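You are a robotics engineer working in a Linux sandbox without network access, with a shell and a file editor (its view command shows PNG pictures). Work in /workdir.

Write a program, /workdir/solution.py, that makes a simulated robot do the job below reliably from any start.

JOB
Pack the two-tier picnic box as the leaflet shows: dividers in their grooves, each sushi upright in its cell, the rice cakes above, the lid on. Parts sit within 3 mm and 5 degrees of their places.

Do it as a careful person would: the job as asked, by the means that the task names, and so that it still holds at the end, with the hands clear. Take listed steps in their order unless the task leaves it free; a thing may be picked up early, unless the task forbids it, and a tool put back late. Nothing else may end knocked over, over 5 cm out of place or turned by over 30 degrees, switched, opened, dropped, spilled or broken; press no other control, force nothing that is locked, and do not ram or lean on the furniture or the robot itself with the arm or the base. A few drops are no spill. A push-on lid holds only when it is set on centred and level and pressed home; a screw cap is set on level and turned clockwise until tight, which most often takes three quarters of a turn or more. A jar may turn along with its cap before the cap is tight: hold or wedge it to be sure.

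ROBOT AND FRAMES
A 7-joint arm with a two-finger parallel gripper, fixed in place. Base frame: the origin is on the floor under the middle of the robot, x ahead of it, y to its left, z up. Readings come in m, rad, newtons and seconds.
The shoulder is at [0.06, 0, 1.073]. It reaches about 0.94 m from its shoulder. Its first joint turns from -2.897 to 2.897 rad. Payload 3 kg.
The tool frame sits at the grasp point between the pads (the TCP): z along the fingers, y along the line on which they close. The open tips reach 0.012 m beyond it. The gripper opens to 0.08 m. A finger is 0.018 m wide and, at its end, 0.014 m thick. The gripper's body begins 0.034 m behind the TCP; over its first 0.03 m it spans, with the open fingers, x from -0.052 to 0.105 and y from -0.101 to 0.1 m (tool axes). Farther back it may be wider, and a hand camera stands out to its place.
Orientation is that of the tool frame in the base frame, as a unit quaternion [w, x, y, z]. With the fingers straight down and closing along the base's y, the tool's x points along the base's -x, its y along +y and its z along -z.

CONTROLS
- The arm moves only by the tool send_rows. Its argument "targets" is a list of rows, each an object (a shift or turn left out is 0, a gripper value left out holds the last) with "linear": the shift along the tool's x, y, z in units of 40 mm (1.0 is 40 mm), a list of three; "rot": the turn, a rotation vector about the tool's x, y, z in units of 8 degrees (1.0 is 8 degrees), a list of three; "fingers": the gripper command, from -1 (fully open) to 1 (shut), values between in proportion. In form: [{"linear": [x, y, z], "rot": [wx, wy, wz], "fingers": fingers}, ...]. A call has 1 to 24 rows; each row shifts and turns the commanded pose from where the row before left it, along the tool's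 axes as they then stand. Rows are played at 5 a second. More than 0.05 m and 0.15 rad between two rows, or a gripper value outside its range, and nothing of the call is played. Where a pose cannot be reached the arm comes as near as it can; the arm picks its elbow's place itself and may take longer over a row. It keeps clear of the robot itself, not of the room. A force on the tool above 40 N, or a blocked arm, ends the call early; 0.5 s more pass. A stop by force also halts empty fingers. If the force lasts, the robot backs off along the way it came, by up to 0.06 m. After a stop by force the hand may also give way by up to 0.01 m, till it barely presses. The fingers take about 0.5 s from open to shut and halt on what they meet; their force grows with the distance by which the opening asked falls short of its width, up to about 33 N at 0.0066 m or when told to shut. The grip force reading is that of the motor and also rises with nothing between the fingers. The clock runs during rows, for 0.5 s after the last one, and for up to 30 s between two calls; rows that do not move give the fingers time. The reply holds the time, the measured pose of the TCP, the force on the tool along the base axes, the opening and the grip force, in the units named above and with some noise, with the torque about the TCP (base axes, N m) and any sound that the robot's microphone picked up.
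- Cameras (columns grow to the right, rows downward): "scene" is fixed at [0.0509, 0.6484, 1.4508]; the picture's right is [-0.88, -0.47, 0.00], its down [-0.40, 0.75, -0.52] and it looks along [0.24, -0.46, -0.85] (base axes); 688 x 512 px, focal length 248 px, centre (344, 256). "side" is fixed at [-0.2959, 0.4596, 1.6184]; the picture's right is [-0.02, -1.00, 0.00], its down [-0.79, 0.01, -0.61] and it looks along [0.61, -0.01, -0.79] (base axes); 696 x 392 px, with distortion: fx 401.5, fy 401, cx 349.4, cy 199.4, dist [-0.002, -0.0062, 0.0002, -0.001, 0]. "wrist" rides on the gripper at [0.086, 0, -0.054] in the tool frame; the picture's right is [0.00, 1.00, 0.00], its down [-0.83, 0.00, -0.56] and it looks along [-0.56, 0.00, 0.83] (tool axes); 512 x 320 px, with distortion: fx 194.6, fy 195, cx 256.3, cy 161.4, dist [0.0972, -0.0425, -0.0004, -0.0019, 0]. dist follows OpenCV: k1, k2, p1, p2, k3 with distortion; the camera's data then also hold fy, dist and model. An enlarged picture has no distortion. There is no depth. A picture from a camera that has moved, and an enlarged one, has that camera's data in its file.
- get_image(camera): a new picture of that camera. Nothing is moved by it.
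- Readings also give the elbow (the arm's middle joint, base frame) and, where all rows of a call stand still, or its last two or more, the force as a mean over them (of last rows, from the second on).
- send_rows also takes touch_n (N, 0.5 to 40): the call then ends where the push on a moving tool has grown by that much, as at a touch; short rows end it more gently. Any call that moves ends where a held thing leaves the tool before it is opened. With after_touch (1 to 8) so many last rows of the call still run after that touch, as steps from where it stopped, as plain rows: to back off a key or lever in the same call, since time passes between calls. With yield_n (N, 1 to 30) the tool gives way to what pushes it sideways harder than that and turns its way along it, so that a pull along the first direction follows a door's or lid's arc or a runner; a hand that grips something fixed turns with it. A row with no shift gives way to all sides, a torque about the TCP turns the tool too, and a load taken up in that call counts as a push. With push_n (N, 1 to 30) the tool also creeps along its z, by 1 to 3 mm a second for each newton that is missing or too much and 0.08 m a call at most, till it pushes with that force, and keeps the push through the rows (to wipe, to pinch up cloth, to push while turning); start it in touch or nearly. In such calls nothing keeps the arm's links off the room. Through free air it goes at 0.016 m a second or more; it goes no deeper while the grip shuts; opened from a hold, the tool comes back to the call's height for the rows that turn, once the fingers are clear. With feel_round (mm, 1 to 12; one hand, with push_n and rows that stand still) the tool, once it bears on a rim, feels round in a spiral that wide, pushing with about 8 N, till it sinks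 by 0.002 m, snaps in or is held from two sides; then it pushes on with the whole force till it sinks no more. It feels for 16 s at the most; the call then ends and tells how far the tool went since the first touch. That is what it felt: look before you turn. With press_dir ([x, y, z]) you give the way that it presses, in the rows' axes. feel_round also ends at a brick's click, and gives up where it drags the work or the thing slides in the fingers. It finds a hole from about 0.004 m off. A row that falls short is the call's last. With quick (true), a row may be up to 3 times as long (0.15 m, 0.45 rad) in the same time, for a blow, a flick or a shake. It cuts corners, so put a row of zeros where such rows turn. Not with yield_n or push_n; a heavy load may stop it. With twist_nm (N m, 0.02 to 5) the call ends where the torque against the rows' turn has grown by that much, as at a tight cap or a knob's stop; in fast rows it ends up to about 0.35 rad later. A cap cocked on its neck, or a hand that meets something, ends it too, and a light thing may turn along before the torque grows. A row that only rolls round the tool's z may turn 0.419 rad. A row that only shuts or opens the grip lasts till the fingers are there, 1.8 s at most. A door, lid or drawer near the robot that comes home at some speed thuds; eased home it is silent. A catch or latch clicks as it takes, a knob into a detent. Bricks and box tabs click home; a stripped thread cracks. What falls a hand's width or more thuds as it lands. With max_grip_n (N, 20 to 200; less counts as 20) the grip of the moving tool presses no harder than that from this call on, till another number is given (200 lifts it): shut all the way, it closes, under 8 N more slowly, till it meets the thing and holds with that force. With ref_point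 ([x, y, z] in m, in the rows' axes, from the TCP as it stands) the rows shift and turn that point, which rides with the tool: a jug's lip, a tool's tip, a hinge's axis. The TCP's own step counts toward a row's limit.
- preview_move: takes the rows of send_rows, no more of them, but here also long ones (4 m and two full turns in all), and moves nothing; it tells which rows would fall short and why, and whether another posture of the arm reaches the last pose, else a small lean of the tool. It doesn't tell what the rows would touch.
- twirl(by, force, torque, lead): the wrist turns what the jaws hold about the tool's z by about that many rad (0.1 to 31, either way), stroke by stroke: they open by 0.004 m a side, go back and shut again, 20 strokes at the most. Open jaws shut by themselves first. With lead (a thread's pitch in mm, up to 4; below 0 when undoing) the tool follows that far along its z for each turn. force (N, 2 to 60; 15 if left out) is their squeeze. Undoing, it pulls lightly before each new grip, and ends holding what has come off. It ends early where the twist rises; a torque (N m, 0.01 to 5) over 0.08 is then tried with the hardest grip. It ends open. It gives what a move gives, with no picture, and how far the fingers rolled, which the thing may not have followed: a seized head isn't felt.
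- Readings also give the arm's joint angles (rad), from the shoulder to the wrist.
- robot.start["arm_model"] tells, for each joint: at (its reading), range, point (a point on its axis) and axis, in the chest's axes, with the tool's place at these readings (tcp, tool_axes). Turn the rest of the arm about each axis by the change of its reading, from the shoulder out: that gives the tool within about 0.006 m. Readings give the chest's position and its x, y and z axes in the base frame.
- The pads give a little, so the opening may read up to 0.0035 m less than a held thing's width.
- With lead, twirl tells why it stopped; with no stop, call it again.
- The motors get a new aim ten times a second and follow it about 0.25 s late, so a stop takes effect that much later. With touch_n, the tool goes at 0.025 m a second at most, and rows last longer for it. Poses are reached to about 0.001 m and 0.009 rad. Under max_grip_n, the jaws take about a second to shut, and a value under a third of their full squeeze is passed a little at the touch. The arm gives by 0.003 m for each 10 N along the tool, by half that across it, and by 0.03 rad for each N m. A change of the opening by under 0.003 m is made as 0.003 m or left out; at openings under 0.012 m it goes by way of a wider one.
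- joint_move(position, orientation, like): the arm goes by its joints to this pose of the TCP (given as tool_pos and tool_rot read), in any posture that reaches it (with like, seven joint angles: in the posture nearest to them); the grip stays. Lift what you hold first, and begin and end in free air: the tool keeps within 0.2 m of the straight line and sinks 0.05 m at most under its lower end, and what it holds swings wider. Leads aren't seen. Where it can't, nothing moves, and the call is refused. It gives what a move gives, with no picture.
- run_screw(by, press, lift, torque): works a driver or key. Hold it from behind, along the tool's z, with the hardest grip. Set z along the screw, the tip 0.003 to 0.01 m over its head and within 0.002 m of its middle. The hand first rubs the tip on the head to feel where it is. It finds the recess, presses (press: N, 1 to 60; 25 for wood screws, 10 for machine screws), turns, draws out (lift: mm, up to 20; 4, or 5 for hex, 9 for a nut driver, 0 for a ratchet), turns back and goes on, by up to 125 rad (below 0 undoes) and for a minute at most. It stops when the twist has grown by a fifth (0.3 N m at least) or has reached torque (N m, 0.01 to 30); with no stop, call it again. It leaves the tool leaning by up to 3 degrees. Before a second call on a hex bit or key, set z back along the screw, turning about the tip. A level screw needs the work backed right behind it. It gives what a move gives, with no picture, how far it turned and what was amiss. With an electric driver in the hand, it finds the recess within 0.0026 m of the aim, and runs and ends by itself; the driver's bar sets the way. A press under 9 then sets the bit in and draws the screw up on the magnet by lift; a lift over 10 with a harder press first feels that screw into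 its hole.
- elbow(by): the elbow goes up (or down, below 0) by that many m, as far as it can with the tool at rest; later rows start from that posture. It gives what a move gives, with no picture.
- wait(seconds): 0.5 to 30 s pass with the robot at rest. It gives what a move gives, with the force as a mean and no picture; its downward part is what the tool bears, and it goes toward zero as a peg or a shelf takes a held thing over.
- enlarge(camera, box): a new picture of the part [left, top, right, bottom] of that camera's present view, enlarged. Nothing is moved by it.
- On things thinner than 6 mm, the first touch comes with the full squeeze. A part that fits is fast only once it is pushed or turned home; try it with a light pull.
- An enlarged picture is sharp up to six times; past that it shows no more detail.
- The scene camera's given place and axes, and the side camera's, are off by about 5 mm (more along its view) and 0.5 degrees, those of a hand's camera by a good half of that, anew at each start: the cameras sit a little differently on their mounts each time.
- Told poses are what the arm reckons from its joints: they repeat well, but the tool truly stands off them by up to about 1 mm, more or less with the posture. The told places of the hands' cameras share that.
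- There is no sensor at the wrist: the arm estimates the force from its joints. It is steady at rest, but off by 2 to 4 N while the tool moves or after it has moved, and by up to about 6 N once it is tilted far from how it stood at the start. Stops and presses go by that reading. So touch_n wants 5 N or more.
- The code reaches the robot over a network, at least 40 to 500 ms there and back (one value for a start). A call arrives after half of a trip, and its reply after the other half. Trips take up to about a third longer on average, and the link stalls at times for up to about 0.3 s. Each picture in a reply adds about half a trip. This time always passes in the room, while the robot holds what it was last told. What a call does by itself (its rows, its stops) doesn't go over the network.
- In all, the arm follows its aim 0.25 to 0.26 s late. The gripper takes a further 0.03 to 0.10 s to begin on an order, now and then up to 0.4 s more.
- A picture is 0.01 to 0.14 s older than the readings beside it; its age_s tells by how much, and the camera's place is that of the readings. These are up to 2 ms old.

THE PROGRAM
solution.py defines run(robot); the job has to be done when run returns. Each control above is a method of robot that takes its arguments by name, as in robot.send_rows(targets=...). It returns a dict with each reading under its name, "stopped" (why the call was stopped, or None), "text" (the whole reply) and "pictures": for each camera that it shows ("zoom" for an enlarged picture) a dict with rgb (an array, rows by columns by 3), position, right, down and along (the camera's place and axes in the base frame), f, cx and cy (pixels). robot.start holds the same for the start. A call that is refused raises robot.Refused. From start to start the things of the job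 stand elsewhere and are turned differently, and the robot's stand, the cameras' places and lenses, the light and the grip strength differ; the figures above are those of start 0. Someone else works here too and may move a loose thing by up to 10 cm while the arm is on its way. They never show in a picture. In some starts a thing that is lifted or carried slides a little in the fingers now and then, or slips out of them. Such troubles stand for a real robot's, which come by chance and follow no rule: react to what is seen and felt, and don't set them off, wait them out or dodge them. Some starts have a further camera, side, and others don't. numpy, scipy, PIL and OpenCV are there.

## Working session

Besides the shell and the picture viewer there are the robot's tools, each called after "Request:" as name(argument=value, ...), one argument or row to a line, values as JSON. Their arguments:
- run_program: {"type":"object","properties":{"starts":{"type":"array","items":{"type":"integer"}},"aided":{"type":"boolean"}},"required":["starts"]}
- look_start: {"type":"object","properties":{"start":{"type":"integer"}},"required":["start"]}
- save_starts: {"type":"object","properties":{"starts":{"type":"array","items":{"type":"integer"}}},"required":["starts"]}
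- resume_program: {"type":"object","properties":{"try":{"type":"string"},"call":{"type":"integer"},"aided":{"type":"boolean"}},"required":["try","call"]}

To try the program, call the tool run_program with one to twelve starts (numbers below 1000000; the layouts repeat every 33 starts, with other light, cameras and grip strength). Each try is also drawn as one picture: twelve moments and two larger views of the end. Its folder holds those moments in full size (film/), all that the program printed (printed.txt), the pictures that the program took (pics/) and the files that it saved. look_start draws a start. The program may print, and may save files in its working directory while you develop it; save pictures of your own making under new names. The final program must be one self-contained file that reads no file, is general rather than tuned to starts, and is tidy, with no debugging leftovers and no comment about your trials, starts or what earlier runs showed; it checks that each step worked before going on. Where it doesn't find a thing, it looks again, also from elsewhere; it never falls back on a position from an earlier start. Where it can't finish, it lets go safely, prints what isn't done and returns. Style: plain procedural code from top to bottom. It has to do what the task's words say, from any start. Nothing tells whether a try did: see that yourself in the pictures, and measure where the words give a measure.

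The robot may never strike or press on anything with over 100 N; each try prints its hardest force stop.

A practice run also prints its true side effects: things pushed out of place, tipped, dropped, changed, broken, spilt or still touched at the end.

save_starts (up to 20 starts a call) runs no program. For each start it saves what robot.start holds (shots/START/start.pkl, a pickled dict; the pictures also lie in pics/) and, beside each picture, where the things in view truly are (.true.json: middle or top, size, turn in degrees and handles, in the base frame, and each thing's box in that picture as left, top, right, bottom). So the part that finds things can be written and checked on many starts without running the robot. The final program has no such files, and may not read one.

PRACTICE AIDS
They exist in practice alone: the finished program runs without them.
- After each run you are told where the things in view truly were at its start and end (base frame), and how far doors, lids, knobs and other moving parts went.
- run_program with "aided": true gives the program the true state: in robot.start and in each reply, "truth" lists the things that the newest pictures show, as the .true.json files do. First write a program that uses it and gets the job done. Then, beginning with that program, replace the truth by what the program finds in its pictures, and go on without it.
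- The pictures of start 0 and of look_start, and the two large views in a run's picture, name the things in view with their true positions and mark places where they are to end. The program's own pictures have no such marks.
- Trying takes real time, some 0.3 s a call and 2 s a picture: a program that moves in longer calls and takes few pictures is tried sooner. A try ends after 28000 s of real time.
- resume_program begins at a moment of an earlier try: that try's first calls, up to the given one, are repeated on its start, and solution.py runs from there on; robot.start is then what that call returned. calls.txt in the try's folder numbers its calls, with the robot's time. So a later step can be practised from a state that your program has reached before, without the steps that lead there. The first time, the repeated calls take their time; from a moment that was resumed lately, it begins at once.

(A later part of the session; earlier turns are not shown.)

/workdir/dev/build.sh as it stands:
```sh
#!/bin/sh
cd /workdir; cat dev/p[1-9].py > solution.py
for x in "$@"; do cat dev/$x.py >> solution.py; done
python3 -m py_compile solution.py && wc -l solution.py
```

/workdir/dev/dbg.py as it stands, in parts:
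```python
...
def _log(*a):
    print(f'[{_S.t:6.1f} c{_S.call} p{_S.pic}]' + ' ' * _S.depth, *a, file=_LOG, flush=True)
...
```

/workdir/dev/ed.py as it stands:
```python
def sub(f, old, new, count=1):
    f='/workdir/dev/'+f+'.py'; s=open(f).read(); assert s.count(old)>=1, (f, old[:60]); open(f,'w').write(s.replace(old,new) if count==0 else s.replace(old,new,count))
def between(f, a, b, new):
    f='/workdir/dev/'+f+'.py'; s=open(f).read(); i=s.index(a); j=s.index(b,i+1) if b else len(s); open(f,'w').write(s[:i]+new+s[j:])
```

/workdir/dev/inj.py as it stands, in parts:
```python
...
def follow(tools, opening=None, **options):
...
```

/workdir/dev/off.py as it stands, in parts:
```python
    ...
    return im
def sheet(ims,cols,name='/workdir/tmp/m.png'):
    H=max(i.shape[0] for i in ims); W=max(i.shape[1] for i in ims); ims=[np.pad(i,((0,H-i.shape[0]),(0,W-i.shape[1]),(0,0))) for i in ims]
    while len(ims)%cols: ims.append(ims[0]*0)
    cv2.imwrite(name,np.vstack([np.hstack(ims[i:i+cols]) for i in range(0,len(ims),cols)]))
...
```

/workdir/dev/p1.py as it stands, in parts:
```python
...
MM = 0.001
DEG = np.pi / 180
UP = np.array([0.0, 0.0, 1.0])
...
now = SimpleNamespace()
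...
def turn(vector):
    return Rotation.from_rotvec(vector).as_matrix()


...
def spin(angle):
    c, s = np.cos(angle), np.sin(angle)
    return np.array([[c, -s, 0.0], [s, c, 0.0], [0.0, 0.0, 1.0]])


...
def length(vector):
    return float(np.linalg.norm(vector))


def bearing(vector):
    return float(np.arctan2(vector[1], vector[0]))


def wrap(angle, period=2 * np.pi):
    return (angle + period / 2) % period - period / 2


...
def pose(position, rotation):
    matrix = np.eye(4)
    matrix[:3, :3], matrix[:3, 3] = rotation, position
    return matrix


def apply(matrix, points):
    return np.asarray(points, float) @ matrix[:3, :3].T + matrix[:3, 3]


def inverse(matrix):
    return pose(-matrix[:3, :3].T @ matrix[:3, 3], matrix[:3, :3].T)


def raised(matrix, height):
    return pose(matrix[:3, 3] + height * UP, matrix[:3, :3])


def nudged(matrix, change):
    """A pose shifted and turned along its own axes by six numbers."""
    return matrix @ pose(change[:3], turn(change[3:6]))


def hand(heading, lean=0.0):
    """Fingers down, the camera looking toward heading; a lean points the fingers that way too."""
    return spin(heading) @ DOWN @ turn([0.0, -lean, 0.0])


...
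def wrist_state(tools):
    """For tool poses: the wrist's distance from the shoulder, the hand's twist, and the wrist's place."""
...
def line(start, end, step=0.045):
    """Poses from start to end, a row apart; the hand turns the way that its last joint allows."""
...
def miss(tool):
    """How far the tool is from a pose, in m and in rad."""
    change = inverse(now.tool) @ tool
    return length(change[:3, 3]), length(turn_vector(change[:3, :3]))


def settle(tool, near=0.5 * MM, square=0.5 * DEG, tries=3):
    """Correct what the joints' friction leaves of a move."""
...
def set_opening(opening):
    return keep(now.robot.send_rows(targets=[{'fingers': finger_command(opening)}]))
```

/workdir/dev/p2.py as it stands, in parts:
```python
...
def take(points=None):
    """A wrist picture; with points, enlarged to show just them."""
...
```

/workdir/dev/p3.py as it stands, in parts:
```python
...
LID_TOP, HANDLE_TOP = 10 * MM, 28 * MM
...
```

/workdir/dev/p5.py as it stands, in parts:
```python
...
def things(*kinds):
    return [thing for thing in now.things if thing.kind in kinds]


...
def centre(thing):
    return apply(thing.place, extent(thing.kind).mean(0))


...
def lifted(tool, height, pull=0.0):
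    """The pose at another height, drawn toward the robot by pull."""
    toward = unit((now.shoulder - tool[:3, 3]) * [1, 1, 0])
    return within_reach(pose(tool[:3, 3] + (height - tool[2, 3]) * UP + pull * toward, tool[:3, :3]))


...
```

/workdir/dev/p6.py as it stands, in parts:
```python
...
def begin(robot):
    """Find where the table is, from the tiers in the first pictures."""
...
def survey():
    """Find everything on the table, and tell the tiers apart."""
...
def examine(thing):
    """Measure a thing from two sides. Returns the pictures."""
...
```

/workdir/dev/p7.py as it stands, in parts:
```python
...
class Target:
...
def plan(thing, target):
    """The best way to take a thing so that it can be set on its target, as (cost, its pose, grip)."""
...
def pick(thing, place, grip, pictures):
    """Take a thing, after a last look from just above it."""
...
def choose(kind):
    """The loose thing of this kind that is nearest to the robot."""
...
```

```bash
cd /workdir
cat > dev/x12.py <<'E'

def _tr(kind):
    return [t for t in _S.truth if kind in t['name']]
def _flip(side, angle, gap):
    upper = things('upper')[0]; low = things('lower')[0]
    heading = bearing(centre(low) - now.shoulder)
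    high = pose([*(now.shoulder + 0.55 * spin(heading)[:, 0])[:2], now.table + 0.26], hand(heading))
    follow(line(now.tool, lifted(now.tool, high[2, 3]), 0.03) + line(lifted(now.tool, high[2, 3]), high, 0.03))
    path = [nudged(high, [0, 0, 0, side * a * DEG, 0, 0]) for a in np.linspace(0, angle, 16)[1:]]
    s = follow(path); _log('EXP rolled', s, miss(path[-1]), now.joints / DEG, now.opening)
    take()
    set_opening(gap); now.robot.wait(seconds=0.7); take()
    set_opening(0); set_opening(0); _log('EXP closed', now.opening * 1e3, now.squeeze); take()
    follow(path[::-1][1:] + [high]); take()
    _log('EXP back', now.opening * 1e3, [(apply(inverse(now.tool), t['centre']) * 1e3, t['tilt']) for t in _tr('divider') if t['centre'][2] > now.table + 0.1])
def _exp(robot):
    begin(robot); survey(); now.outline = [centre(t)[:2] for t in now.things]
    host = things('lower')[0]
    th = choose('short'); tg = Target(host, pose([0, 0, 8 * MM], np.eye(3)))
    pics = examine(th); c, place, grip = plan(th, tg); pick(th, place, grip, pics)
    for i, (side, angle, gap) in enumerate([(1, 105, 0.032), (-1, 105, 0.032), (1, 112, 0.032), (-1, 112, 0.030), (1, 108, 0.036), (-1, 108, 0.028)]):
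        heading = bearing(host.place[:3, 0]); heading += np.pi * (wrist_state(pose(host.place[:3, 3], hand(heading)))[1] < -85 * DEG or wrist_state(pose(host.place[:3, 3], hand(heading)))[1] > 175 * DEG)
        if not -95 * DEG < wrist_state(pose(host.place[:3, 3], hand(heading)))[1] < 185 * DEG: heading += np.pi
        tool = pose(host.place[:3, 3] + 0.042 * UP, hand(heading)); now.held = None
        follow(line(now.tool, raised(tool, 0.1), 0.03) if i else line(now.tool, raised(now.tool, 0.08)) + line(raised(now.tool, 0.08), raised(tool, 0.1), 0.03))
        follow(line(now.tool, nudged(tool, [0, 0, 0, 12 * DEG, 0, 0]), 0.015), touch_n=10); set_opening(0.07); now.robot.wait(seconds=0.5)
        follow(line(now.tool, raised(tool, 0.1))); take()
        t = min(_tr('divider'), key=lambda t: length(np.array(t['centre']) - centre(host))); _log('EXP lies', t)
        if t['tilt'] < 80: break
        yaw = heading + wrap(t['yaw'] * DEG - heading, np.pi)
        tool = pose([*t['centre'][:2], host.place[2, 3] + 8 * MM + 12.5 * MM], hand(yaw))
        follow(line(now.tool, raised(tool, 0.02), 0.02), 0.04); s = follow(line(now.tool, raised(tool, -2 * MM), 0.003), touch_n=6)
        _log('EXP down', s, (now.tool - tool)[:3, 3] * 1e3, now.force)
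        follow([raised(now.tool, 0.8 * MM)]); set_opening(0); _log('EXP grip', now.opening * 1e3, now.squeeze)
        follow(line(now.tool, raised(now.tool, 0.06), 0.015)); take()
        _log('EXP up', now.opening * 1e3, [(apply(inverse(now.tool), t['centre']) * 1e3, t['tilt']) for t in _tr('divider') if t['centre'][2] > now.table + 0.05])
        _flip(side, angle, gap)
        if now.opening < MM: break
_run = _exp
E
dev/build.sh dbg x12
```

```text
1945 solution.py
```

Request:
run_program(
  starts=[34],
  aided=true,
)

```text
start 34: the program ran to its end; ended at 139 s after 76 calls; force stops 0; side effects: pb short1 is still touched; picture: runs/028_start34/film.png
truly, at the start (base frame, m): lower tier middle [0.548, 0.336, 0.767], turned -45.0 degrees; upper tier middle [0.775, 0.144, 0.765], turned -36.0 degrees; picnic box lid middle [0.39, 0.513, 0.754], turned -45.0 degrees; long notched divider middle [0.463, 0.25, 0.756], turned -45.0 degrees; long notched divider middle [0.443, 0.23, 0.756], turned -45.0 degrees; short notched divider middle [0.423, 0.211, 0.756], turned -45.0 degrees; short notched divider middle [0.403, 0.191, 0.756], turned -45.0 degrees; plain divider middle [0.383, 0.171, 0.756], turned -45.0 degrees; salmon sushi middle [0.279, 0.244, 0.754], turned -139.0 degrees; salmon sushi middle [0.134, 0.621, 0.754], turned -92.0 degrees; tuna sushi middle [0.083, 0.433, 0.754], turned 29.0 degrees; tuna sushi middle [0.236, 0.482, 0.764], turned 151.0 degrees; egg sushi middle [0.06, 0.545, 0.754], turned -128.0 degrees; egg sushi middle [0.325, 0.29, 0.764], turned 148.0 degrees; cucumber roll middle [0.243, 0.655, 0.753], turned 113.0 degrees; cucumber roll middle [0.145, 0.407, 0.759], turned -17.0 degrees
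truly, at the end (base frame, m): lower tier middle [0.548, 0.336, 0.767], turned -45.0 degrees; upper tier middle [0.775, 0.144, 0.765], turned -36.0 degrees; picnic box lid middle [0.39, 0.513, 0.754], turned -45.0 degrees; long notched divider middle [0.463, 0.25, 0.756], turned -45.0 degrees; long notched divider middle [0.443, 0.23, 0.756], turned -45.0 degrees; short notched divider middle [0.423, 0.211, 0.756], turned -45.0 degrees; short notched divider middle [0.512, 0.314, 1.015], turned 34.0 degrees; plain divider middle [0.383, 0.171, 0.756], turned -45.0 degrees; salmon sushi middle [0.279, 0.244, 0.754], turned -139.0 degrees; salmon sushi middle [0.134, 0.621, 0.754], turned -92.0 degrees; tuna sushi middle [0.083, 0.433, 0.754], turned 29.0 degrees; tuna sushi middle [0.236, 0.482, 0.764], turned 151.0 degrees; egg sushi middle [0.06, 0.545, 0.754], turned -128.0 degrees; egg sushi middle [0.325, 0.29, 0.764], turned 148.0 degrees; cucumber roll middle [0.243, 0.655, 0.753], turned 113.0 degrees; cucumber roll middle [0.145, 0.407, 0.759], turned -17.0 degrees
```

```bash
cd /workdir && grep -n "EXP\|STOP\|SHORT\|SOUND\|Trace\|Error" runs/028_start34/log.txt | cut -c1-260; cat > dev/lastpics.py <<'E'
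# lastpics.py RUN cols scale first last : raw program pictures by number
import sys,glob,cv2,numpy as np
run,cols,k,a,b=sys.argv[1],int(sys.argv[2]),float(sys.argv[3]),int(sys.argv[4]),int(sys.argv[5])
F=[f for f in sorted(glob.glob(f'/workdir/runs/{run}/pics/*.png'),key=lambda f:int(f.split('/')[-1].split('_')[0])) if '/000_' not in f]
ims=[]
for n in list(range(a,min(b,len(F))+1))+[int(x) for x in sys.argv[6:]]:
    im=cv2.resize(cv2.imread(F[n-1]),(int(512*k),int(320*k)),interpolation=cv2.INTER_AREA); cv2.putText(im,str(n),(3,14),0,0.45,(0,255,255),1); ims.append(im)
while len(ims)%cols: ims.append(ims[0]*0)
cv2.imwrite('/workdir/tmp/m.png',np.vstack([np.hstack(ims[i:i+cols]) for i in range(0,len(ims),cols)]))
E
ls runs/028_start34/pics/*.png | wc -l; python3 dev/lastpics.py 028_start34 3 0.8 24 40
```

```text
35:[ 109.8 c59 p25] EXP lies {'name': 'short notched divider', 'centre': [0.544, 0.342, 0.752], 'size': [0.155, 0.004, 0.024], 'yaw': -44.0, 'tilt': 90, 'foot_top_z': [0.75, 0.754]}
36:[ 115.5 c61 p25] STOP send_rows 10 {'touch_n': 6} stopped in row 10: the force on the tool changed by as much as was asked; the commanded pose now lies on the r F [-1.1  0.1  1.3]
37:[ 115.5 c61 p25] EXP down stopped in row 10: the force on the tool changed by as much as was asked; the commanded pose now lies on the row's line, as far along as the tool got [0.2 0.2 0.5] [-1.1  0.1  1.3]
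38:[ 117.6 c63 p25] EXP grip 22.599999999999998 43.0
39:[ 119.5 c65 p26] EXP up 22.599999999999998 [(array([ 0.9,  0.2, 10.8]), 90)]
40:[ 128.4 c67 p26] EXP rolled None (0.001379882350140424, 0.008568359265847944) [ 57.   36.1   1.5 108.4 -80.2 116.4  54.1] 0.0226
41:[ 133.9 c73 p28] EXP closed 0.0 32.9
42:[ 138.1 c76 p30] EXP back 0.0 [(array([ -0.3,   1.7, -15.2]), 113)]
33
```

View /workdir/tmp/m.png

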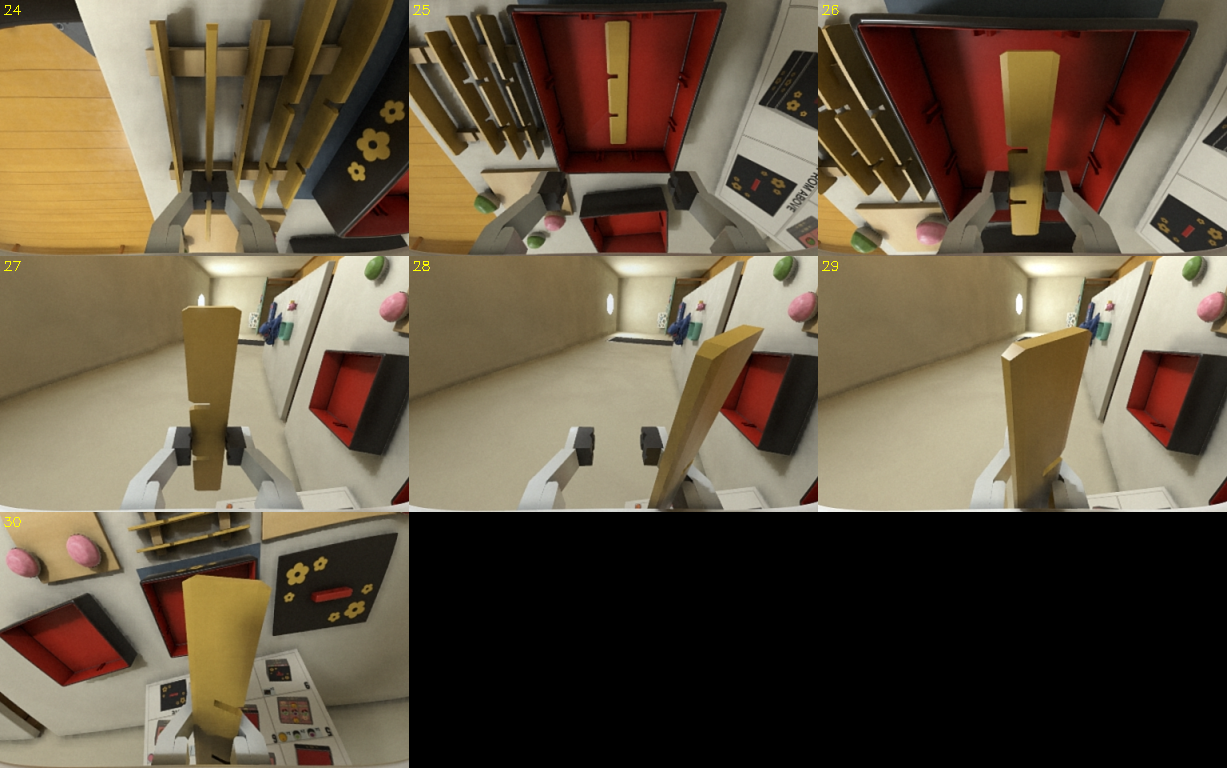

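```bash
cd /workdir
cat > dev/x13.py <<'E'

def _tr(kind):
    return [t for t in _S.truth if kind in t['name']]
def _exp(robot):
    begin(robot); survey(); now.outline = [centre(t)[:2] for t in now.things]
    lid = things('lid')[0]; examine(lid)
    th = choose('short' if now.table_bearing > 0 else 'long'); tg = Target(things('lower')[0], pose([0, 0, 8 * MM], np.eye(3)))
    pics = examine(th); c, place, grip = plan(th, tg); pick(th, place, grip, pics); now.held = None; now.things.remove(th)
    follow(line(now.tool, raised(now.tool, 0.08)))
    for i, (extra, top) in enumerate([(6, 62), (3, 62), (9, 62), (6, 50), (6, 75), (4, 70)]):
        heading = bearing(lid.place[:3, 0]); heading += np.pi * (not -90 * DEG < wrist_state(pose(lid.place[:3, 3], hand(heading)))[1] < 90 * DEG)
        frame = pose(lid.place[:3, 3] + LID_TOP * UP, spin(heading)); s = 1 if i % 2 else -1
        at = lambda y, z: frame @ pose([0, s * y * MM, (z + 12) * MM], hand(0))
        follow(line(now.tool, at(37, 90), 0.03))
        follow(line(now.tool, nudged(at(24, 21), [0, 0, 0, -s * 14 * DEG, 0, 0]), 0.012), touch_n=10); set_opening(0.07); now.robot.wait(seconds=0.5)
        follow(line(now.tool, at(37, 100))); take()
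        t = min(_tr('divider'), key=lambda t: length(np.array(t['centre']) - centre(lid))); c = apply(inverse(frame), t['centre']) / MM; _log('EXP lies', c * [1, s, 1], t['tilt'], wrap(t['yaw'] * DEG - heading, np.pi) / DEG)
        if t['tilt'] < 80 or c[1] * s < 0: break
        far = c[1] * s + 12 + 8
        follow(line(now.tool, at(far - 40, 25), 0.02), 0.08); st = follow(line(now.tool, at(far - 40, -2), 0.003), touch_n=6)
        z0 = apply(inverse(frame), now.tool[:3, 3])[2] / MM - 12; _log('EXP down', bool(st), z0)
        path = [at(far - 40, z0 + 0.8)] + line(at(far - 40, z0 + 0.8), at(31 - 2 - 40, z0 + 0.8), 0.003)
        follow(path); take()
        arc = [at(7 + 24 * np.cos(a * DEG) + 4 * np.sin(a * DEG) - 2 - extra * a / top - 40, z0 + 0.8 + 24 * np.sin(a * DEG)) for a in np.linspace(0, top, 16)[1:]]
        st = follow(arc); take(); _log('EXP arc', st, [(apply(inverse(frame), t['centre']) / MM, t['tilt']) for t in _tr('divider') if length(np.array(t['centre']) - centre(lid)) < 0.08])
        end = 11 - 2 - extra - 3
        st = follow(line(now.tool, at(end + 6 - 40, z0 + 20), 0.002) + line(at(end + 6 - 40, z0 + 20), at(end - 40, z0 + 11), 0.002) + line(at(end - 40, z0 + 11), at(end - 2 - 40, z0 + 11), 0.002)); take()
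        _log('EXP flat', st, [(apply(inverse(frame), t['centre']) / MM, t['tilt']) for t in _tr('divider') + _tr('lid') if length(np.array(t['centre']) - centre(lid)) < 0.08])
        follow([at(end - 0.5 - 40, z0 + 11), at(end + 2 - 40, z0 + 11)] + line(at(end + 2 - 40, z0 + 11), at(end + 2 - 40, z0 + 19.5), 0.004) + line(at(end + 2 - 40, z0 + 19.5), at(end - 4, z0 + 19.5), 0.008))
        settle(at(end - 4, z0 + 19.5)); set_opening(0); _log('EXP grip', now.opening * 1e3, now.squeeze)
        follow(line(now.tool, raised(now.tool, 0.06), 0.015)); take()
        _log('EXP up', now.opening * 1e3, [(apply(inverse(now.tool), t['centre']) * 1e3, t['tilt']) for t in _tr('divider') if t['centre'][2] > now.table + 0.05])
        if now.opening < MM: break
        t = _tr('lid')[0]; lid.place = pose([*t['centre'][:2], lid.place[2, 3]], spin(t['yaw'] * DEG))
_run = _exp
E
dev/build.sh dbg x13
```

```text
1941 solution.py
```

Request:
run_program(
  starts=[34],
  aided=true,
)

```text
start 34: the program ran to its end; ended at 128 s after 67 calls; force stops 0; side effects: none; picture: runs/029_start34/film.png
truly, at the start (base frame, m): lower tier middle [0.548, 0.336, 0.767], turned -45.0 degrees; upper tier middle [0.775, 0.144, 0.765], turned -36.0 degrees; picnic box lid middle [0.39, 0.513, 0.754], turned -45.0 degrees; long notched divider middle [0.463, 0.25, 0.756], turned -45.0 degrees; long notched divider middle [0.443, 0.23, 0.756], turned -45.0 degrees; short notched divider middle [0.423, 0.211, 0.756], turned -45.0 degrees; short notched divider middle [0.403, 0.191, 0.756], turned -45.0 degrees; plain divider middle [0.383, 0.171, 0.756], turned -45.0 degrees; salmon sushi middle [0.279, 0.244, 0.754], turned -139.0 degrees; salmon sushi middle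 [0.134, 0.621, 0.754], turned -92.0 degrees; tuna sushi middle [0.083, 0.433, 0.754], turned 29.0 degrees; tuna sushi middle [0.236, 0.482, 0.764], turned 151.0 degrees; egg sushi middle [0.06, 0.545, 0.754], turned -128.0 degrees; egg sushi middle [0.325, 0.29, 0.764], turned 148.0 degrees; cucumber roll middle [0.243, 0.655, 0.753], turned 113.0 degrees; cucumber roll middle [0.145, 0.407, 0.759], turned -17.0 degrees
truly, at the end (base frame, m): lower tier middle [0.548, 0.336, 0.767], turned -45.0 degrees; upper tier middle [0.775, 0.144, 0.765], turned -36.0 degrees; picnic box lid middle [0.368, 0.492, 0.754], turned -45.0 degrees; long notched divider middle [0.463, 0.25, 0.756], turned -45.0 degrees; long notched divider middle [0.443, 0.23, 0.756], turned -45.0 degrees; short notched divider middle [0.423, 0.211, 0.756], turned -45.0 degrees; short notched divider middle [0.391, 0.499, 0.751], turned 135.0 degrees; plain divider middle [0.383, 0.171, 0.756], turned -45.0 degrees; salmon sushi middle [0.279, 0.244, 0.754], turned -139.0 degrees; salmon sushi middle [0.134, 0.621, 0.754], turned -92.0 degrees; tuna sushi middle [0.083, 0.433, 0.754], turned 29.0 degrees; tuna sushi middle [0.236, 0.481, 0.764], turned 150.0 degrees; egg sushi middle [0.06, 0.545, 0.754], turned -128.0 degrees; egg sushi middle [0.324, 0.289, 0.764], turned 148.0 degrees; cucumber roll middle [0.243, 0.655, 0.753], turned 113.0 degrees; cucumber roll middle [0.143, 0.406, 0.759], turned -17.0 degrees
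```

```bash
cd /workdir && grep -n "EXP\|SHORT\|SOUND\|Trace\|Error" runs/029_start34/log.txt | cut -c1-220; python3 dev/lastpics.py 029_start34 5 0.6 27 36
```

```text
36:[ 127.1 c67 p27] EXP lies [-9.9 -8.3  1.8] 90 0.2900266778876831
```

View /workdir/tmp/m.png

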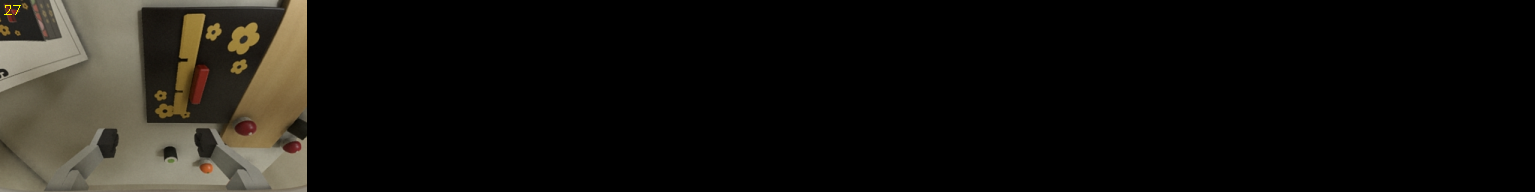

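```bash
cd /workdir && python3 - <<'E'
import sys; sys.path.insert(0,'dev')
from ed import *
sub('x13',"nudged(at(24, 21), [0, 0, 0, -s * 14 * DEG, 0, 0]), 0.012), touch_n=10); set_opening(0.07); now.robot.wait(seconds=0.5)\n        follow(line(now.tool, at(37, 100))); take()",
"nudged(at(50, 25), [0, 0, 0, -s * 16 * DEG, 0, 0]), 0.012), touch_n=10); set_opening(0.035); now.robot.wait(seconds=0.5)\n        follow(line(now.tool, raised(now.tool, 0.04)) + line(raised(now.tool, 0.04), at(37, 100))); take()")
E
dev/build.sh dbg x13
```

```text
1941 solution.py
```

Request:
run_program(
  starts=[34],
  aided=true,
)

```text
start 34: the program ran to its end; ended at 154 s after 80 calls; force stops 0; side effects: none; picture: runs/030_start34/film.png
truly, at the start (base frame, m): lower tier middle [0.548, 0.336, 0.767], turned -45.0 degrees; upper tier middle [0.775, 0.144, 0.765], turned -36.0 degrees; picnic box lid middle [0.39, 0.513, 0.754], turned -45.0 degrees; long notched divider middle [0.463, 0.25, 0.756], turned -45.0 degrees; long notched divider middle [0.443, 0.23, 0.756], turned -45.0 degrees; short notched divider middle [0.423, 0.211, 0.756], turned -45.0 degrees; short notched divider middle [0.403, 0.191, 0.756], turned -45.0 degrees; plain divider middle [0.383, 0.171, 0.756], turned -45.0 degrees; salmon sushi middle [0.279, 0.244, 0.754], turned -139.0 degrees; salmon sushi middle [0.134, 0.621, 0.754], turned -92.0 degrees; tuna sushi middle [0.083, 0.433, 0.754], turned 29.0 degrees; tuna sushi middle [0.236, 0.482, 0.764], turned 151.0 degrees; egg sushi middle [0.06, 0.545, 0.754], turned -128.0 degrees; egg sushi middle [0.325, 0.29, 0.764], turned 148.0 degrees; cucumber roll middle [0.243, 0.655, 0.753], turned 113.0 degrees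; cucumber roll middle [0.145, 0.407, 0.759], turned -17.0 degrees
truly, at the end (base frame, m): lower tier middle [0.548, 0.336, 0.767], turned -45.0 degrees; upper tier middle [0.775, 0.144, 0.765], turned -36.0 degrees; picnic box lid middle [0.384, 0.508, 0.754], turned -45.0 degrees; long notched divider middle [0.463, 0.25, 0.756], turned -45.0 degrees; long notched divider middle [0.443, 0.23, 0.756], turned -45.0 degrees; short notched divider middle [0.423, 0.211, 0.756], turned -45.0 degrees; short notched divider middle [0.405, 0.514, 0.751], turned 135.0 degrees; plain divider middle [0.383, 0.171, 0.756], turned -45.0 degrees; salmon sushi middle [0.279, 0.244, 0.754], turned -139.0 degrees; salmon sushi middle [0.134, 0.621, 0.754], turned -92.0 degrees; tuna sushi middle [0.083, 0.433, 0.754], turned 29.0 degrees; tuna sushi middle [0.236, 0.482, 0.764], turned 151.0 degrees; egg sushi middle [0.06, 0.545, 0.754], turned -128.0 degrees; egg sushi middle [0.325, 0.29, 0.764], turned 148.0 degrees; cucumber roll middle [0.243, 0.655, 0.753], turned 113.0 degrees; cucumber roll middle [0.145, 0.407, 0.759], turned -17.0 degrees
```

```bash
cd /workdir && grep -n "EXP\|SHORT\|SOUND\|Trace\|Error" runs/030_start34/log.txt | cut -c1-200; python3 dev/lastpics.py 030_start34 5 0.6 27 36
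```

```text
36:[ 125.9 c65 p27] EXP lies [-9.  40.5  1.6] 90 -2.652775480062536
38:[ 131.5 c67 p27] EXP down True -0.29356671628876363
39:[ 139.2 c71 p29] EXP arc None [(array([ -9.1, -16.4,   1.6]), 90)]
40:[ 143.6 c73 p30] EXP flat None [(array([ -9.1, -12.2,   1.6]), 90), (array([1.4, 7. , 4.6]), 0)]
41:[ 151.8 c78 p30] EXP grip 0.0 24.4
42:[ 153.8 c80 p31] EXP up 0.0 []
```

View /workdir/tmp/m.png

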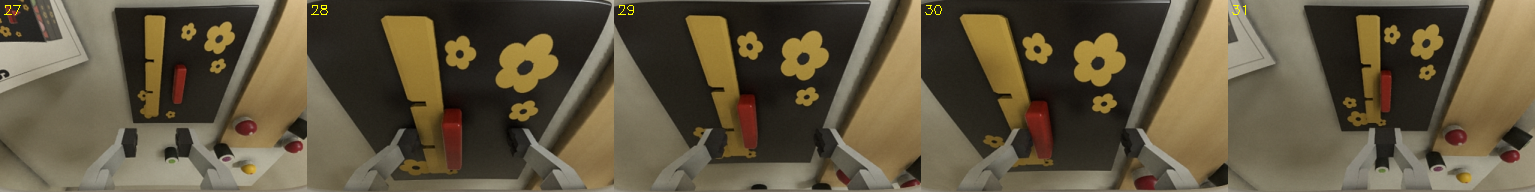

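```bash
cd /workdir && cat > dev/x13.py <<'E'

def _tr(kind):
    return [t for t in _S.truth if kind in t['name']]
def _exp(robot):
    begin(robot); survey(); now.outline = [centre(t)[:2] for t in now.things]
    lid = things('lid')[0]; examine(lid)
    th = choose('short'); tg = Target(things('lower')[0], pose([0, 0, 8 * MM], np.eye(3)))
    pics = examine(th); c, place, grip = plan(th, tg); pick(th, place, grip, pics); now.held = None; now.things.remove(th)
    follow(line(now.tool, raised(now.tool, 0.08))); have = True; s = -1
    heading = bearing(lid.place[:3, 0]); heading += np.pi * (not -90 * DEG < wrist_state(pose(lid.place[:3, 3], hand(heading)))[1] < 90 * DEG)
    frame = pose(lid.place[:3, 3] + LID_TOP * UP, spin(heading))
    at = lambda y, z, roll=0: frame @ pose([0, s * y * MM, z * MM], turn([s * roll * DEG, 0, 0])) @ pose([0, -s * 40 * MM, 12 * MM], hand(0))
    def state():
        take(); t = min(_tr('divider'), key=lambda t: length(np.array(t['centre']) - centre(lid))); l = _tr('lid')[0]
        return (apply(inverse(frame), t['centre']) / MM)[1:] * [s, 1], t['tilt'], (apply(inverse(frame), l['centre']) / MM)[1] * s
    for i, (extra, roll, n) in enumerate([(14, 0, 16), (14, 12, 16), (8, 12, 16), (20, 0, 10), (8, 0, 8), (10, 6, 16), (10, 18, 16)]):
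        if have:
            follow(line(now.tool, at(77, 90), 0.03))
            follow(line(now.tool, nudged(at(95, 25), [0, 0, 0, -s * 16 * DEG, 0, 0]), 0.012), touch_n=10); set_opening(0.035); now.robot.wait(seconds=0.5)
            follow(line(now.tool, raised(now.tool, 0.04)))
        follow(line(now.tool, at(77, 100))); c, tl, ly = state(); _log('EXP ---- lies', c, tl, ly, (extra, roll, n))
        if tl < 80 or c[0] < 0: break
        if ly < -3:
            follow(line(now.tool, at(ly + 67, 30)), 0.08); follow(line(now.tool, at(ly + 67, 8), 0.01) + line(at(ly + 67, 8), at(73, 8), 0.005) + line(at(73, 8), at(71, 8)) + line(at(71, 8), at(71, 100)))
            c, tl, ly = state(); _log('EXP back', c, tl, ly)
        far = c[0] + 12 + 8
        follow(line(now.tool, at(far, 30, -roll), 0.02), 0.08); st = follow(line(now.tool, at(far, -3, -roll), 0.003), touch_n=6)
        z0 = (now.tool[2, 3] - at(far, 0, -roll)[2, 3]) / MM + 0.6; _log('EXP down', bool(st), z0)
        y0 = ly + 31 - 2
        follow([at(far, z0, -roll)] + line(at(far, z0, -roll), at(y0, z0, -roll), 0.003)
               + [at(y0 - 24 + 24 * np.cos(a * DEG) - extra * a / 60, z0 + 24 * np.sin(a * DEG), -roll) for a in np.linspace(0, 30, n // 2 + 1)[1:]])
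        _log('EXP half', *state())
        follow([at(y0 - 24 + 24 * np.cos(a * DEG) - extra * a / 60, z0 + 24 * np.sin(a * DEG), -roll) for a in np.linspace(30, 60, n // 2 + 1)[1:]])
        c, tl, ly = state(); _log('EXP arc', c, tl, ly); have = False
        if tl > 80: continue
        end = y0 - 20 - extra - 3
        follow(line(now.tool, at(end + 6, 20), 0.002) + line(at(end + 6, 20), at(end, 11), 0.002) + line(at(end, 11), at(end - 2, 11), 0.002))
        _log('EXP flat', end, *state())
        follow([at(end - 0.5, 11), at(end + 2, 11)] + line(at(end + 2, 11), at(end + 2, 19.5), 0.004) + line(at(end + 2, 19.5), at(end + 36, 19.5), 0.008))
        settle(at(end + 36, 19.5)); set_opening(0); _log('EXP grip', now.opening * 1e3, now.squeeze); have = now.opening > MM
        follow(line(now.tool, raised(now.tool, 0.06), 0.015))
_run = _exp
E
dev/build.sh dbg x13
```

```text
1948 solution.py
```

Request:
run_program(
  starts=[34],
  aided=true,
)

```text
start 34: the program ran to its end; ended at 255 s after 135 calls; force stops 0; side effects: none; picture: runs/031_start34/film.png
truly, at the start (base frame, m): lower tier middle [0.548, 0.336, 0.767], turned -45.0 degrees; upper tier middle [0.775, 0.144, 0.765], turned -36.0 degrees; picnic box lid middle [0.39, 0.513, 0.754], turned -45.0 degrees; long notched divider middle [0.463, 0.25, 0.756], turned -45.0 degrees; long notched divider middle [0.443, 0.23, 0.756], turned -45.0 degrees; short notched divider middle [0.423, 0.211, 0.756], turned -45.0 degrees; short notched divider middle [0.403, 0.191, 0.756], turned -45.0 degrees; plain divider middle [0.383, 0.171, 0.756], turned -45.0 degrees; salmon sushi middle [0.279, 0.244, 0.754], turned -139.0 degrees; salmon sushi middle [0.134, 0.621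, 0.754], turned -92.0 degrees; tuna sushi middle [0.083, 0.433, 0.754], turned 29.0 degrees; tuna sushi middle [0.236, 0.482, 0.764], turned 151.0 degrees; egg sushi middle [0.06, 0.545, 0.754], turned -128.0 degrees; egg sushi middle [0.325, 0.29, 0.764], turned 148.0 degrees; cucumber roll middle [0.243, 0.655, 0.753], turned 113.0 degrees; cucumber roll middle [0.145, 0.407, 0.759], turned -17.0 degrees
truly, at the end (base frame, m): lower tier middle [0.548, 0.336, 0.767], turned -45.0 degrees; upper tier middle [0.775, 0.144, 0.765], turned -36.0 degrees; picnic box lid middle [0.388, 0.513, 0.754], turned -45.0 degrees; long notched divider middle [0.463, 0.25, 0.756], turned -45.0 degrees; long notched divider middle [0.443, 0.23, 0.756], turned -45.0 degrees; short notched divider middle [0.423, 0.211, 0.756], turned -45.0 degrees; short notched divider middle [0.409, 0.519, 0.751], turned 135.0 degrees; plain divider middle [0.383, 0.171, 0.756], turned -45.0 degrees; salmon sushi middle [0.279, 0.244, 0.754], turned -139.0 degrees; salmon sushi middle [0.134, 0.621, 0.754], turned -92.0 degrees; tuna sushi middle [0.083, 0.433, 0.754], turned 29.0 degrees; tuna sushi middle [0.236, 0.482, 0.764], turned 151.0 degrees; egg sushi middle [0.06, 0.545, 0.754], turned -128.0 degrees; egg sushi middle [0.325, 0.29, 0.764], turned 148.0 degrees; cucumber roll middle [0.243, 0.655, 0.753], turned 113.0 degrees; cucumber roll middle [0.145, 0.407, 0.759], turned -17.0 degrees
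```

```bash
cd /workdir && ls -d runs/031*; grep -n "EXP\|SHORT\|SOUND\|Trace\|Error" runs/031_start34/log.txt | cut -d']' -f2- | cut -c1-160
```

```text
runs/031_start34
 EXP ---- lies [56.8  1.6] 90 0.87031595757181 (14, 0, 16)
 EXP down True 19.314157676134826
 EXP half [56.8  1.6] 90 0.87031595757181
 EXP arc [56.8  1.6] 90 0.87031595757181
 EXP ---- lies [56.8  1.6] 90 0.87031595757181 (14, 12, 16)
 EXP down True 2.559918834618768
 EXP half [17.9  1.6] 90 -4.091023842179964
 EXP arc [17.9  1.6] 90 -4.091023842179964
 EXP ---- lies [17.9  1.6] 90 -4.091023842179964 (8, 12, 16)
 EXP back [21.4  1.6] 90 0.15155267523736526
 EXP down True 3.059918834618824
 EXP half [16.5  1.6] 90 -1.9658465181052742
 EXP arc [16.5  1.6] 90 -1.9658465181052742
 EXP ---- lies [16.5  1.6] 90 -1.9658465181052742 (20, 0, 10)
 EXP down True 0.6141576761347739
 EXP half [3.  7.6] 122 -14.69357607035715
 EXP arc [5.2 1.6] 90 -14.69357607035715
 EXP ---- lies [5.2 1.6] 90 -14.69357607035715 (8, 0, 8)
 EXP back [19.3  1.6] 90 -0.5516543456327572
 EXP down True 0.4141576761347959
 EXP half [10.8  7.6] 123 -7.622615207995009
 EXP arc [11.5  1.6] 90 -7.622615207995009
 EXP ---- lies [11.5  1.6] 90 -7.622615207995009 (10, 6, 16)
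 EXP back [19.3  1.6] 90 0.15933080596952642
 EXP down True 1.8987564010094045
 EXP half [15.8  1.6] 90 -3.3800386905776802
 EXP arc [15.8  1.6] 90 -3.3800386905776802
 EXP ---- lies [15.8  1.6] 90 -3.3800386905776802 (10, 18, 16)
 EXP back [19.3  1.6] 90 0.15933080596952642
 EXP down True 4.640799705595121
 EXP half [18.6  1.6] 90 -0.5516543456327572
 EXP arc [18.6  1.6] 90 -0.5516543456327572
```

```bash
cd /workdir && python3 - <<'E'
import sys; sys.path.insert(0,'dev')
from ed import *
between('x13',"    for i, (extra, roll, n)","        if have:","    roll = 0\n    for i, (extra, top, n) in enumerate([(14, 60, 14), (14, 60, 8), (20, 60, 12), (10, 60, 12), (14, 48, 12), (20, 48, 12), (10, 40, 10), (16, 70, 16), (14, 54, 5)]):\n")
sub('x13',"at(95, 25)","at(88, 25)")
sub('x13',"(extra, roll, n))","(extra, top, n))")
between('x13',"        follow([at(far, z0, -roll)] + line","        c, tl, ly = state(); _log('EXP arc'","""        follow([at(far, z0)] + line(at(far, z0), at(y0 + 6, z0), 0.003))
        end = y0 - 20 - extra - 3; high = z0 + 24 * np.sin(top * DEG)
        follow([at(y0 + 3, z0), at(y0 + 1, z0), at(y0, z0)] + [at(y0 - 24 + 24 * np.cos(a * DEG) - extra * a / top, z0 + 24 * np.sin(a * DEG)) for a in np.linspace(0, top, n + 1)[1:]]
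               + [at(y, high) for y in np.linspace(y0 - 24 + 24 * np.cos(top * DEG) - extra, end + 6, 4)[1:]])
""")
sub('x13',"        end = y0 - 20 - extra - 3\n        follow(line(now.tool, at(end + 6, 20), 0.002) + line(at(end + 6, 20), at(end, 11), 0.002)","        follow(line(now.tool, at(end, 11), 0.002)")
E
dev/build.sh dbg x13
```

```text
1948 solution.py
```

Request:
run_program(
  starts=[34],
  aided=true,
)

```text
start 34: the program ran to its end; ended at 125 s after 67 calls; force stops 0; side effects: none; picture: runs/032_start34/film.png
truly, at the start (base frame, m): lower tier middle [0.548, 0.336, 0.767], turned -45.0 degrees; upper tier middle [0.775, 0.144, 0.765], turned -36.0 degrees; picnic box lid middle [0.39, 0.513, 0.754], turned -45.0 degrees; long notched divider middle [0.463, 0.25, 0.756], turned -45.0 degrees; long notched divider middle [0.443, 0.23, 0.756], turned -45.0 degrees; short notched divider middle [0.423, 0.211, 0.756], turned -45.0 degrees; short notched divider middle [0.403, 0.191, 0.756], turned -45.0 degrees; plain divider middle [0.383, 0.171, 0.756], turned -45.0 degrees; salmon sushi middle [0.279, 0.244, 0.754], turned -139.0 degrees; salmon sushi middle [0.134, 0.621, 0.754], turned -92.0 degrees; tuna sushi middle [0.083, 0.433, 0.754], turned 29.0 degrees; tuna sushi middle [0.236, 0.482, 0.764], turned 151.0 degrees; egg sushi middle [0.06, 0.545, 0.754], turned -128.0 degrees; egg sushi middle [0.325, 0.29, 0.764], turned 148.0 degrees; cucumber roll middle [0.243, 0.655, 0.753], turned 113.0 degrees; cucumber roll middle [0.145, 0.407, 0.759], turned -17.0 degrees
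truly, at the end (base frame, m): lower tier middle [0.548, 0.336, 0.767], turned -45.0 degrees; upper tier middle [0.775, 0.144, 0.765], turned -36.0 degrees; picnic box lid middle [0.39, 0.513, 0.754], turned -45.0 degrees; long notched divider middle [0.463, 0.25, 0.756], turned -45.0 degrees; long notched divider middle [0.443, 0.23, 0.756], turned -45.0 degrees; short notched divider middle [0.423, 0.211, 0.756], turned -45.0 degrees; short notched divider middle [0.427, 0.536, 0.761], turned 135.0 degrees; plain divider middle [0.383, 0.171, 0.756], turned -45.0 degrees; salmon sushi middle [0.279, 0.244, 0.754], turned -139.0 degrees; salmon sushi middle [0.134, 0.621, 0.754], turned -92.0 degrees; tuna sushi middle [0.083, 0.433, 0.754], turned 29.0 degrees; tuna sushi middle [0.236, 0.482, 0.764], turned 151.0 degrees; egg sushi middle [0.06, 0.545, 0.754], turned -128.0 degrees; egg sushi middle [0.325, 0.29, 0.764], turned 148.0 degrees; cucumber roll middle [0.243, 0.655, 0.753], turned 113.0 degrees; cucumber roll middle [0.145, 0.407, 0.759], turned -17.0 degrees
```

```bash
cd /workdir && grep -n "EXP\|SHORT\|SOUND\|Trace\|Error" runs/032_start34/log.txt | cut -d']' -f2- | sed -E 's/([0-9]\.[0-9])[0-9]+/\1/g' | tr -d '\n' | sed 's/EXP ----/\n/g; s/EXP//g'
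```

```text
 
 lies [43.3 11.7] 0 0.8 (14, 60, 14)
```

```bash
cd /workdir && python3 - <<'E'
import sys; sys.path.insert(0,'dev')
from ed import *
between('x13',"            follow(line(now.tool, nudged(at(88","        follow(line(now.tool, at(77, 100)))","""            follow(line(now.tool, at(92, 25), 0.02) + line(at(92, 25), at(92, 0), 0.003), touch_n=8); set_opening(0.03)
            z = (now.tool[2, 3] - at(92, 0)[2, 3]) / MM
            follow(line(now.tool, at(92, 19), 0.01) + line(at(92, 19), at(69, 19), 0.005) + line(at(69, 19), at(69, 50)))
""")
E
dev/build.sh dbg x13
```

```text
1949 solution.py
```

Request:
run_program(
  starts=[34],
  aided=true,
)

```text
start 34: the program ran to its end; ended at 302 s after 150 calls; force stops 0; side effects: pb lid is still touched; picture: runs/033_start34/film.png
truly, at the start (base frame, m): lower tier middle [0.548, 0.336, 0.767], turned -45.0 degrees; upper tier middle [0.775, 0.144, 0.765], turned -36.0 degrees; picnic box lid middle [0.39, 0.513, 0.754], turned -45.0 degrees; long notched divider middle [0.463, 0.25, 0.756], turned -45.0 degrees; long notched divider middle [0.443, 0.23, 0.756], turned -45.0 degrees; short notched divider middle [0.423, 0.211, 0.756], turned -45.0 degrees; short notched divider middle [0.403, 0.191, 0.756], turned -45.0 degrees; plain divider middle [0.383, 0.171, 0.756], turned -45.0 degrees; salmon sushi middle [0.279, 0.244, 0.754], turned -139.0 degrees; salmon sushi middle [0.134, 0.621, 0.754], turned -92.0 degrees; tuna sushi middle [0.083, 0.433, 0.754], turned 29.0 degrees; tuna sushi middle [0.236, 0.482, 0.764], turned 151.0 degrees; egg sushi middle [0.06, 0.545, 0.754], turned -128.0 degrees; egg sushi middle [0.325, 0.29, 0.764], turned 148.0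 degrees; cucumber roll middle [0.243, 0.655, 0.753], turned 113.0 degrees; cucumber roll middle [0.145, 0.407, 0.759], turned -17.0 degrees
truly, at the end (base frame, m): lower tier middle [0.548, 0.336, 0.767], turned -45.0 degrees; upper tier middle [0.775, 0.144, 0.765], turned -36.0 degrees; picnic box lid middle [0.383, 0.506, 0.754], turned -45.0 degrees; long notched divider middle [0.463, 0.25, 0.756], turned -45.0 degrees; long notched divider middle [0.443, 0.23, 0.756], turned -45.0 degrees; short notched divider middle [0.423, 0.211, 0.756], turned -45.0 degrees; short notched divider middle [0.417, 0.498, 0.751], turned 135.0 degrees; plain divider middle [0.383, 0.171, 0.756], turned -45.0 degrees; salmon sushi middle [0.279, 0.244, 0.754], turned -139.0 degrees; salmon sushi middle [0.134, 0.621, 0.754], turned -92.0 degrees; tuna sushi middle [0.083, 0.433, 0.754], turned 29.0 degrees; tuna sushi middle [0.236, 0.482, 0.764], turned 151.0 degrees; egg sushi middle [0.06, 0.545, 0.754], turned -128.0 degrees; egg sushi middle [0.325, 0.29, 0.764], turned 148.0 degrees; cucumber roll middle [0.243, 0.655, 0.753], turned 113.0 degrees; cucumber roll middle [0.145, 0.407, 0.759], turned -17.0 degrees
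```

```bash
cd /workdir && grep -n "EXP\|SHORT\|SOUND\|Trace\|Error" runs/033_start34/log.txt | cut -d']' -f2- | sed -E 's/([0-9]\.[0-9])[0-9]+/\1/g' | tr -d '\n' | sed 's/EXP ----/\n/g; s/EXP//g'
```

```text
 
 lies [20.7  1.6] 90 0.7 (14, 60, 14)  down True 0.2  arc [15.8  1.6] 90 -3.4 
 lies [15.8  1.6] 90 -3.4 (14, 60, 8)  back [19.3  1.6] 90 0.0  down True 0.3  arc [13.   1.6] 90 -6.9 
 lies [13.   1.6] 90 -6.9 (20, 60, 12)  back [19.3  1.6] 90 0.7  down True 0.2  arc [13.7  1.6] 90 -6.2 
 lies [13.7  1.6] 90 -6.2 (10, 60, 12)  back [19.3  1.6] 90 -0.6  down True 0.4  arc [14.4  1.6] 90 -4.8 
 lies [14.4  1.6] 90 -4.8 (14, 48, 12)  back [19.3  1.6] 90 0.0  down True 0.4  arc [10.9  1.6] 90 -8.4 
 lies [10.9  1.6] 90 -8.4 (20, 48, 12)  back [18.6  1.6] 90 0.0  down True 0.4  arc [9.4 1.6] 90 -9.8 
 lies [9.4 1.6] 90 -9.8 (10, 40, 10)  back [19.3  1.6] 90 0.0  down False 0.5  arc [10.1  1.6] 90 -9.1 
 lies [10.1  1.6] 90 -9.1 (16, 70, 16)  back [19.3  1.6] 90 0.0  down False 0.5  arc [14.4  1.6] 90 -4.8 
 lies [14.4  1.6] 90 -4.8 (14, 54, 5)  back [18.6  1.6] 90 0.0  down False 0.4  arc [9.4 1.6] 90 -9.1
```

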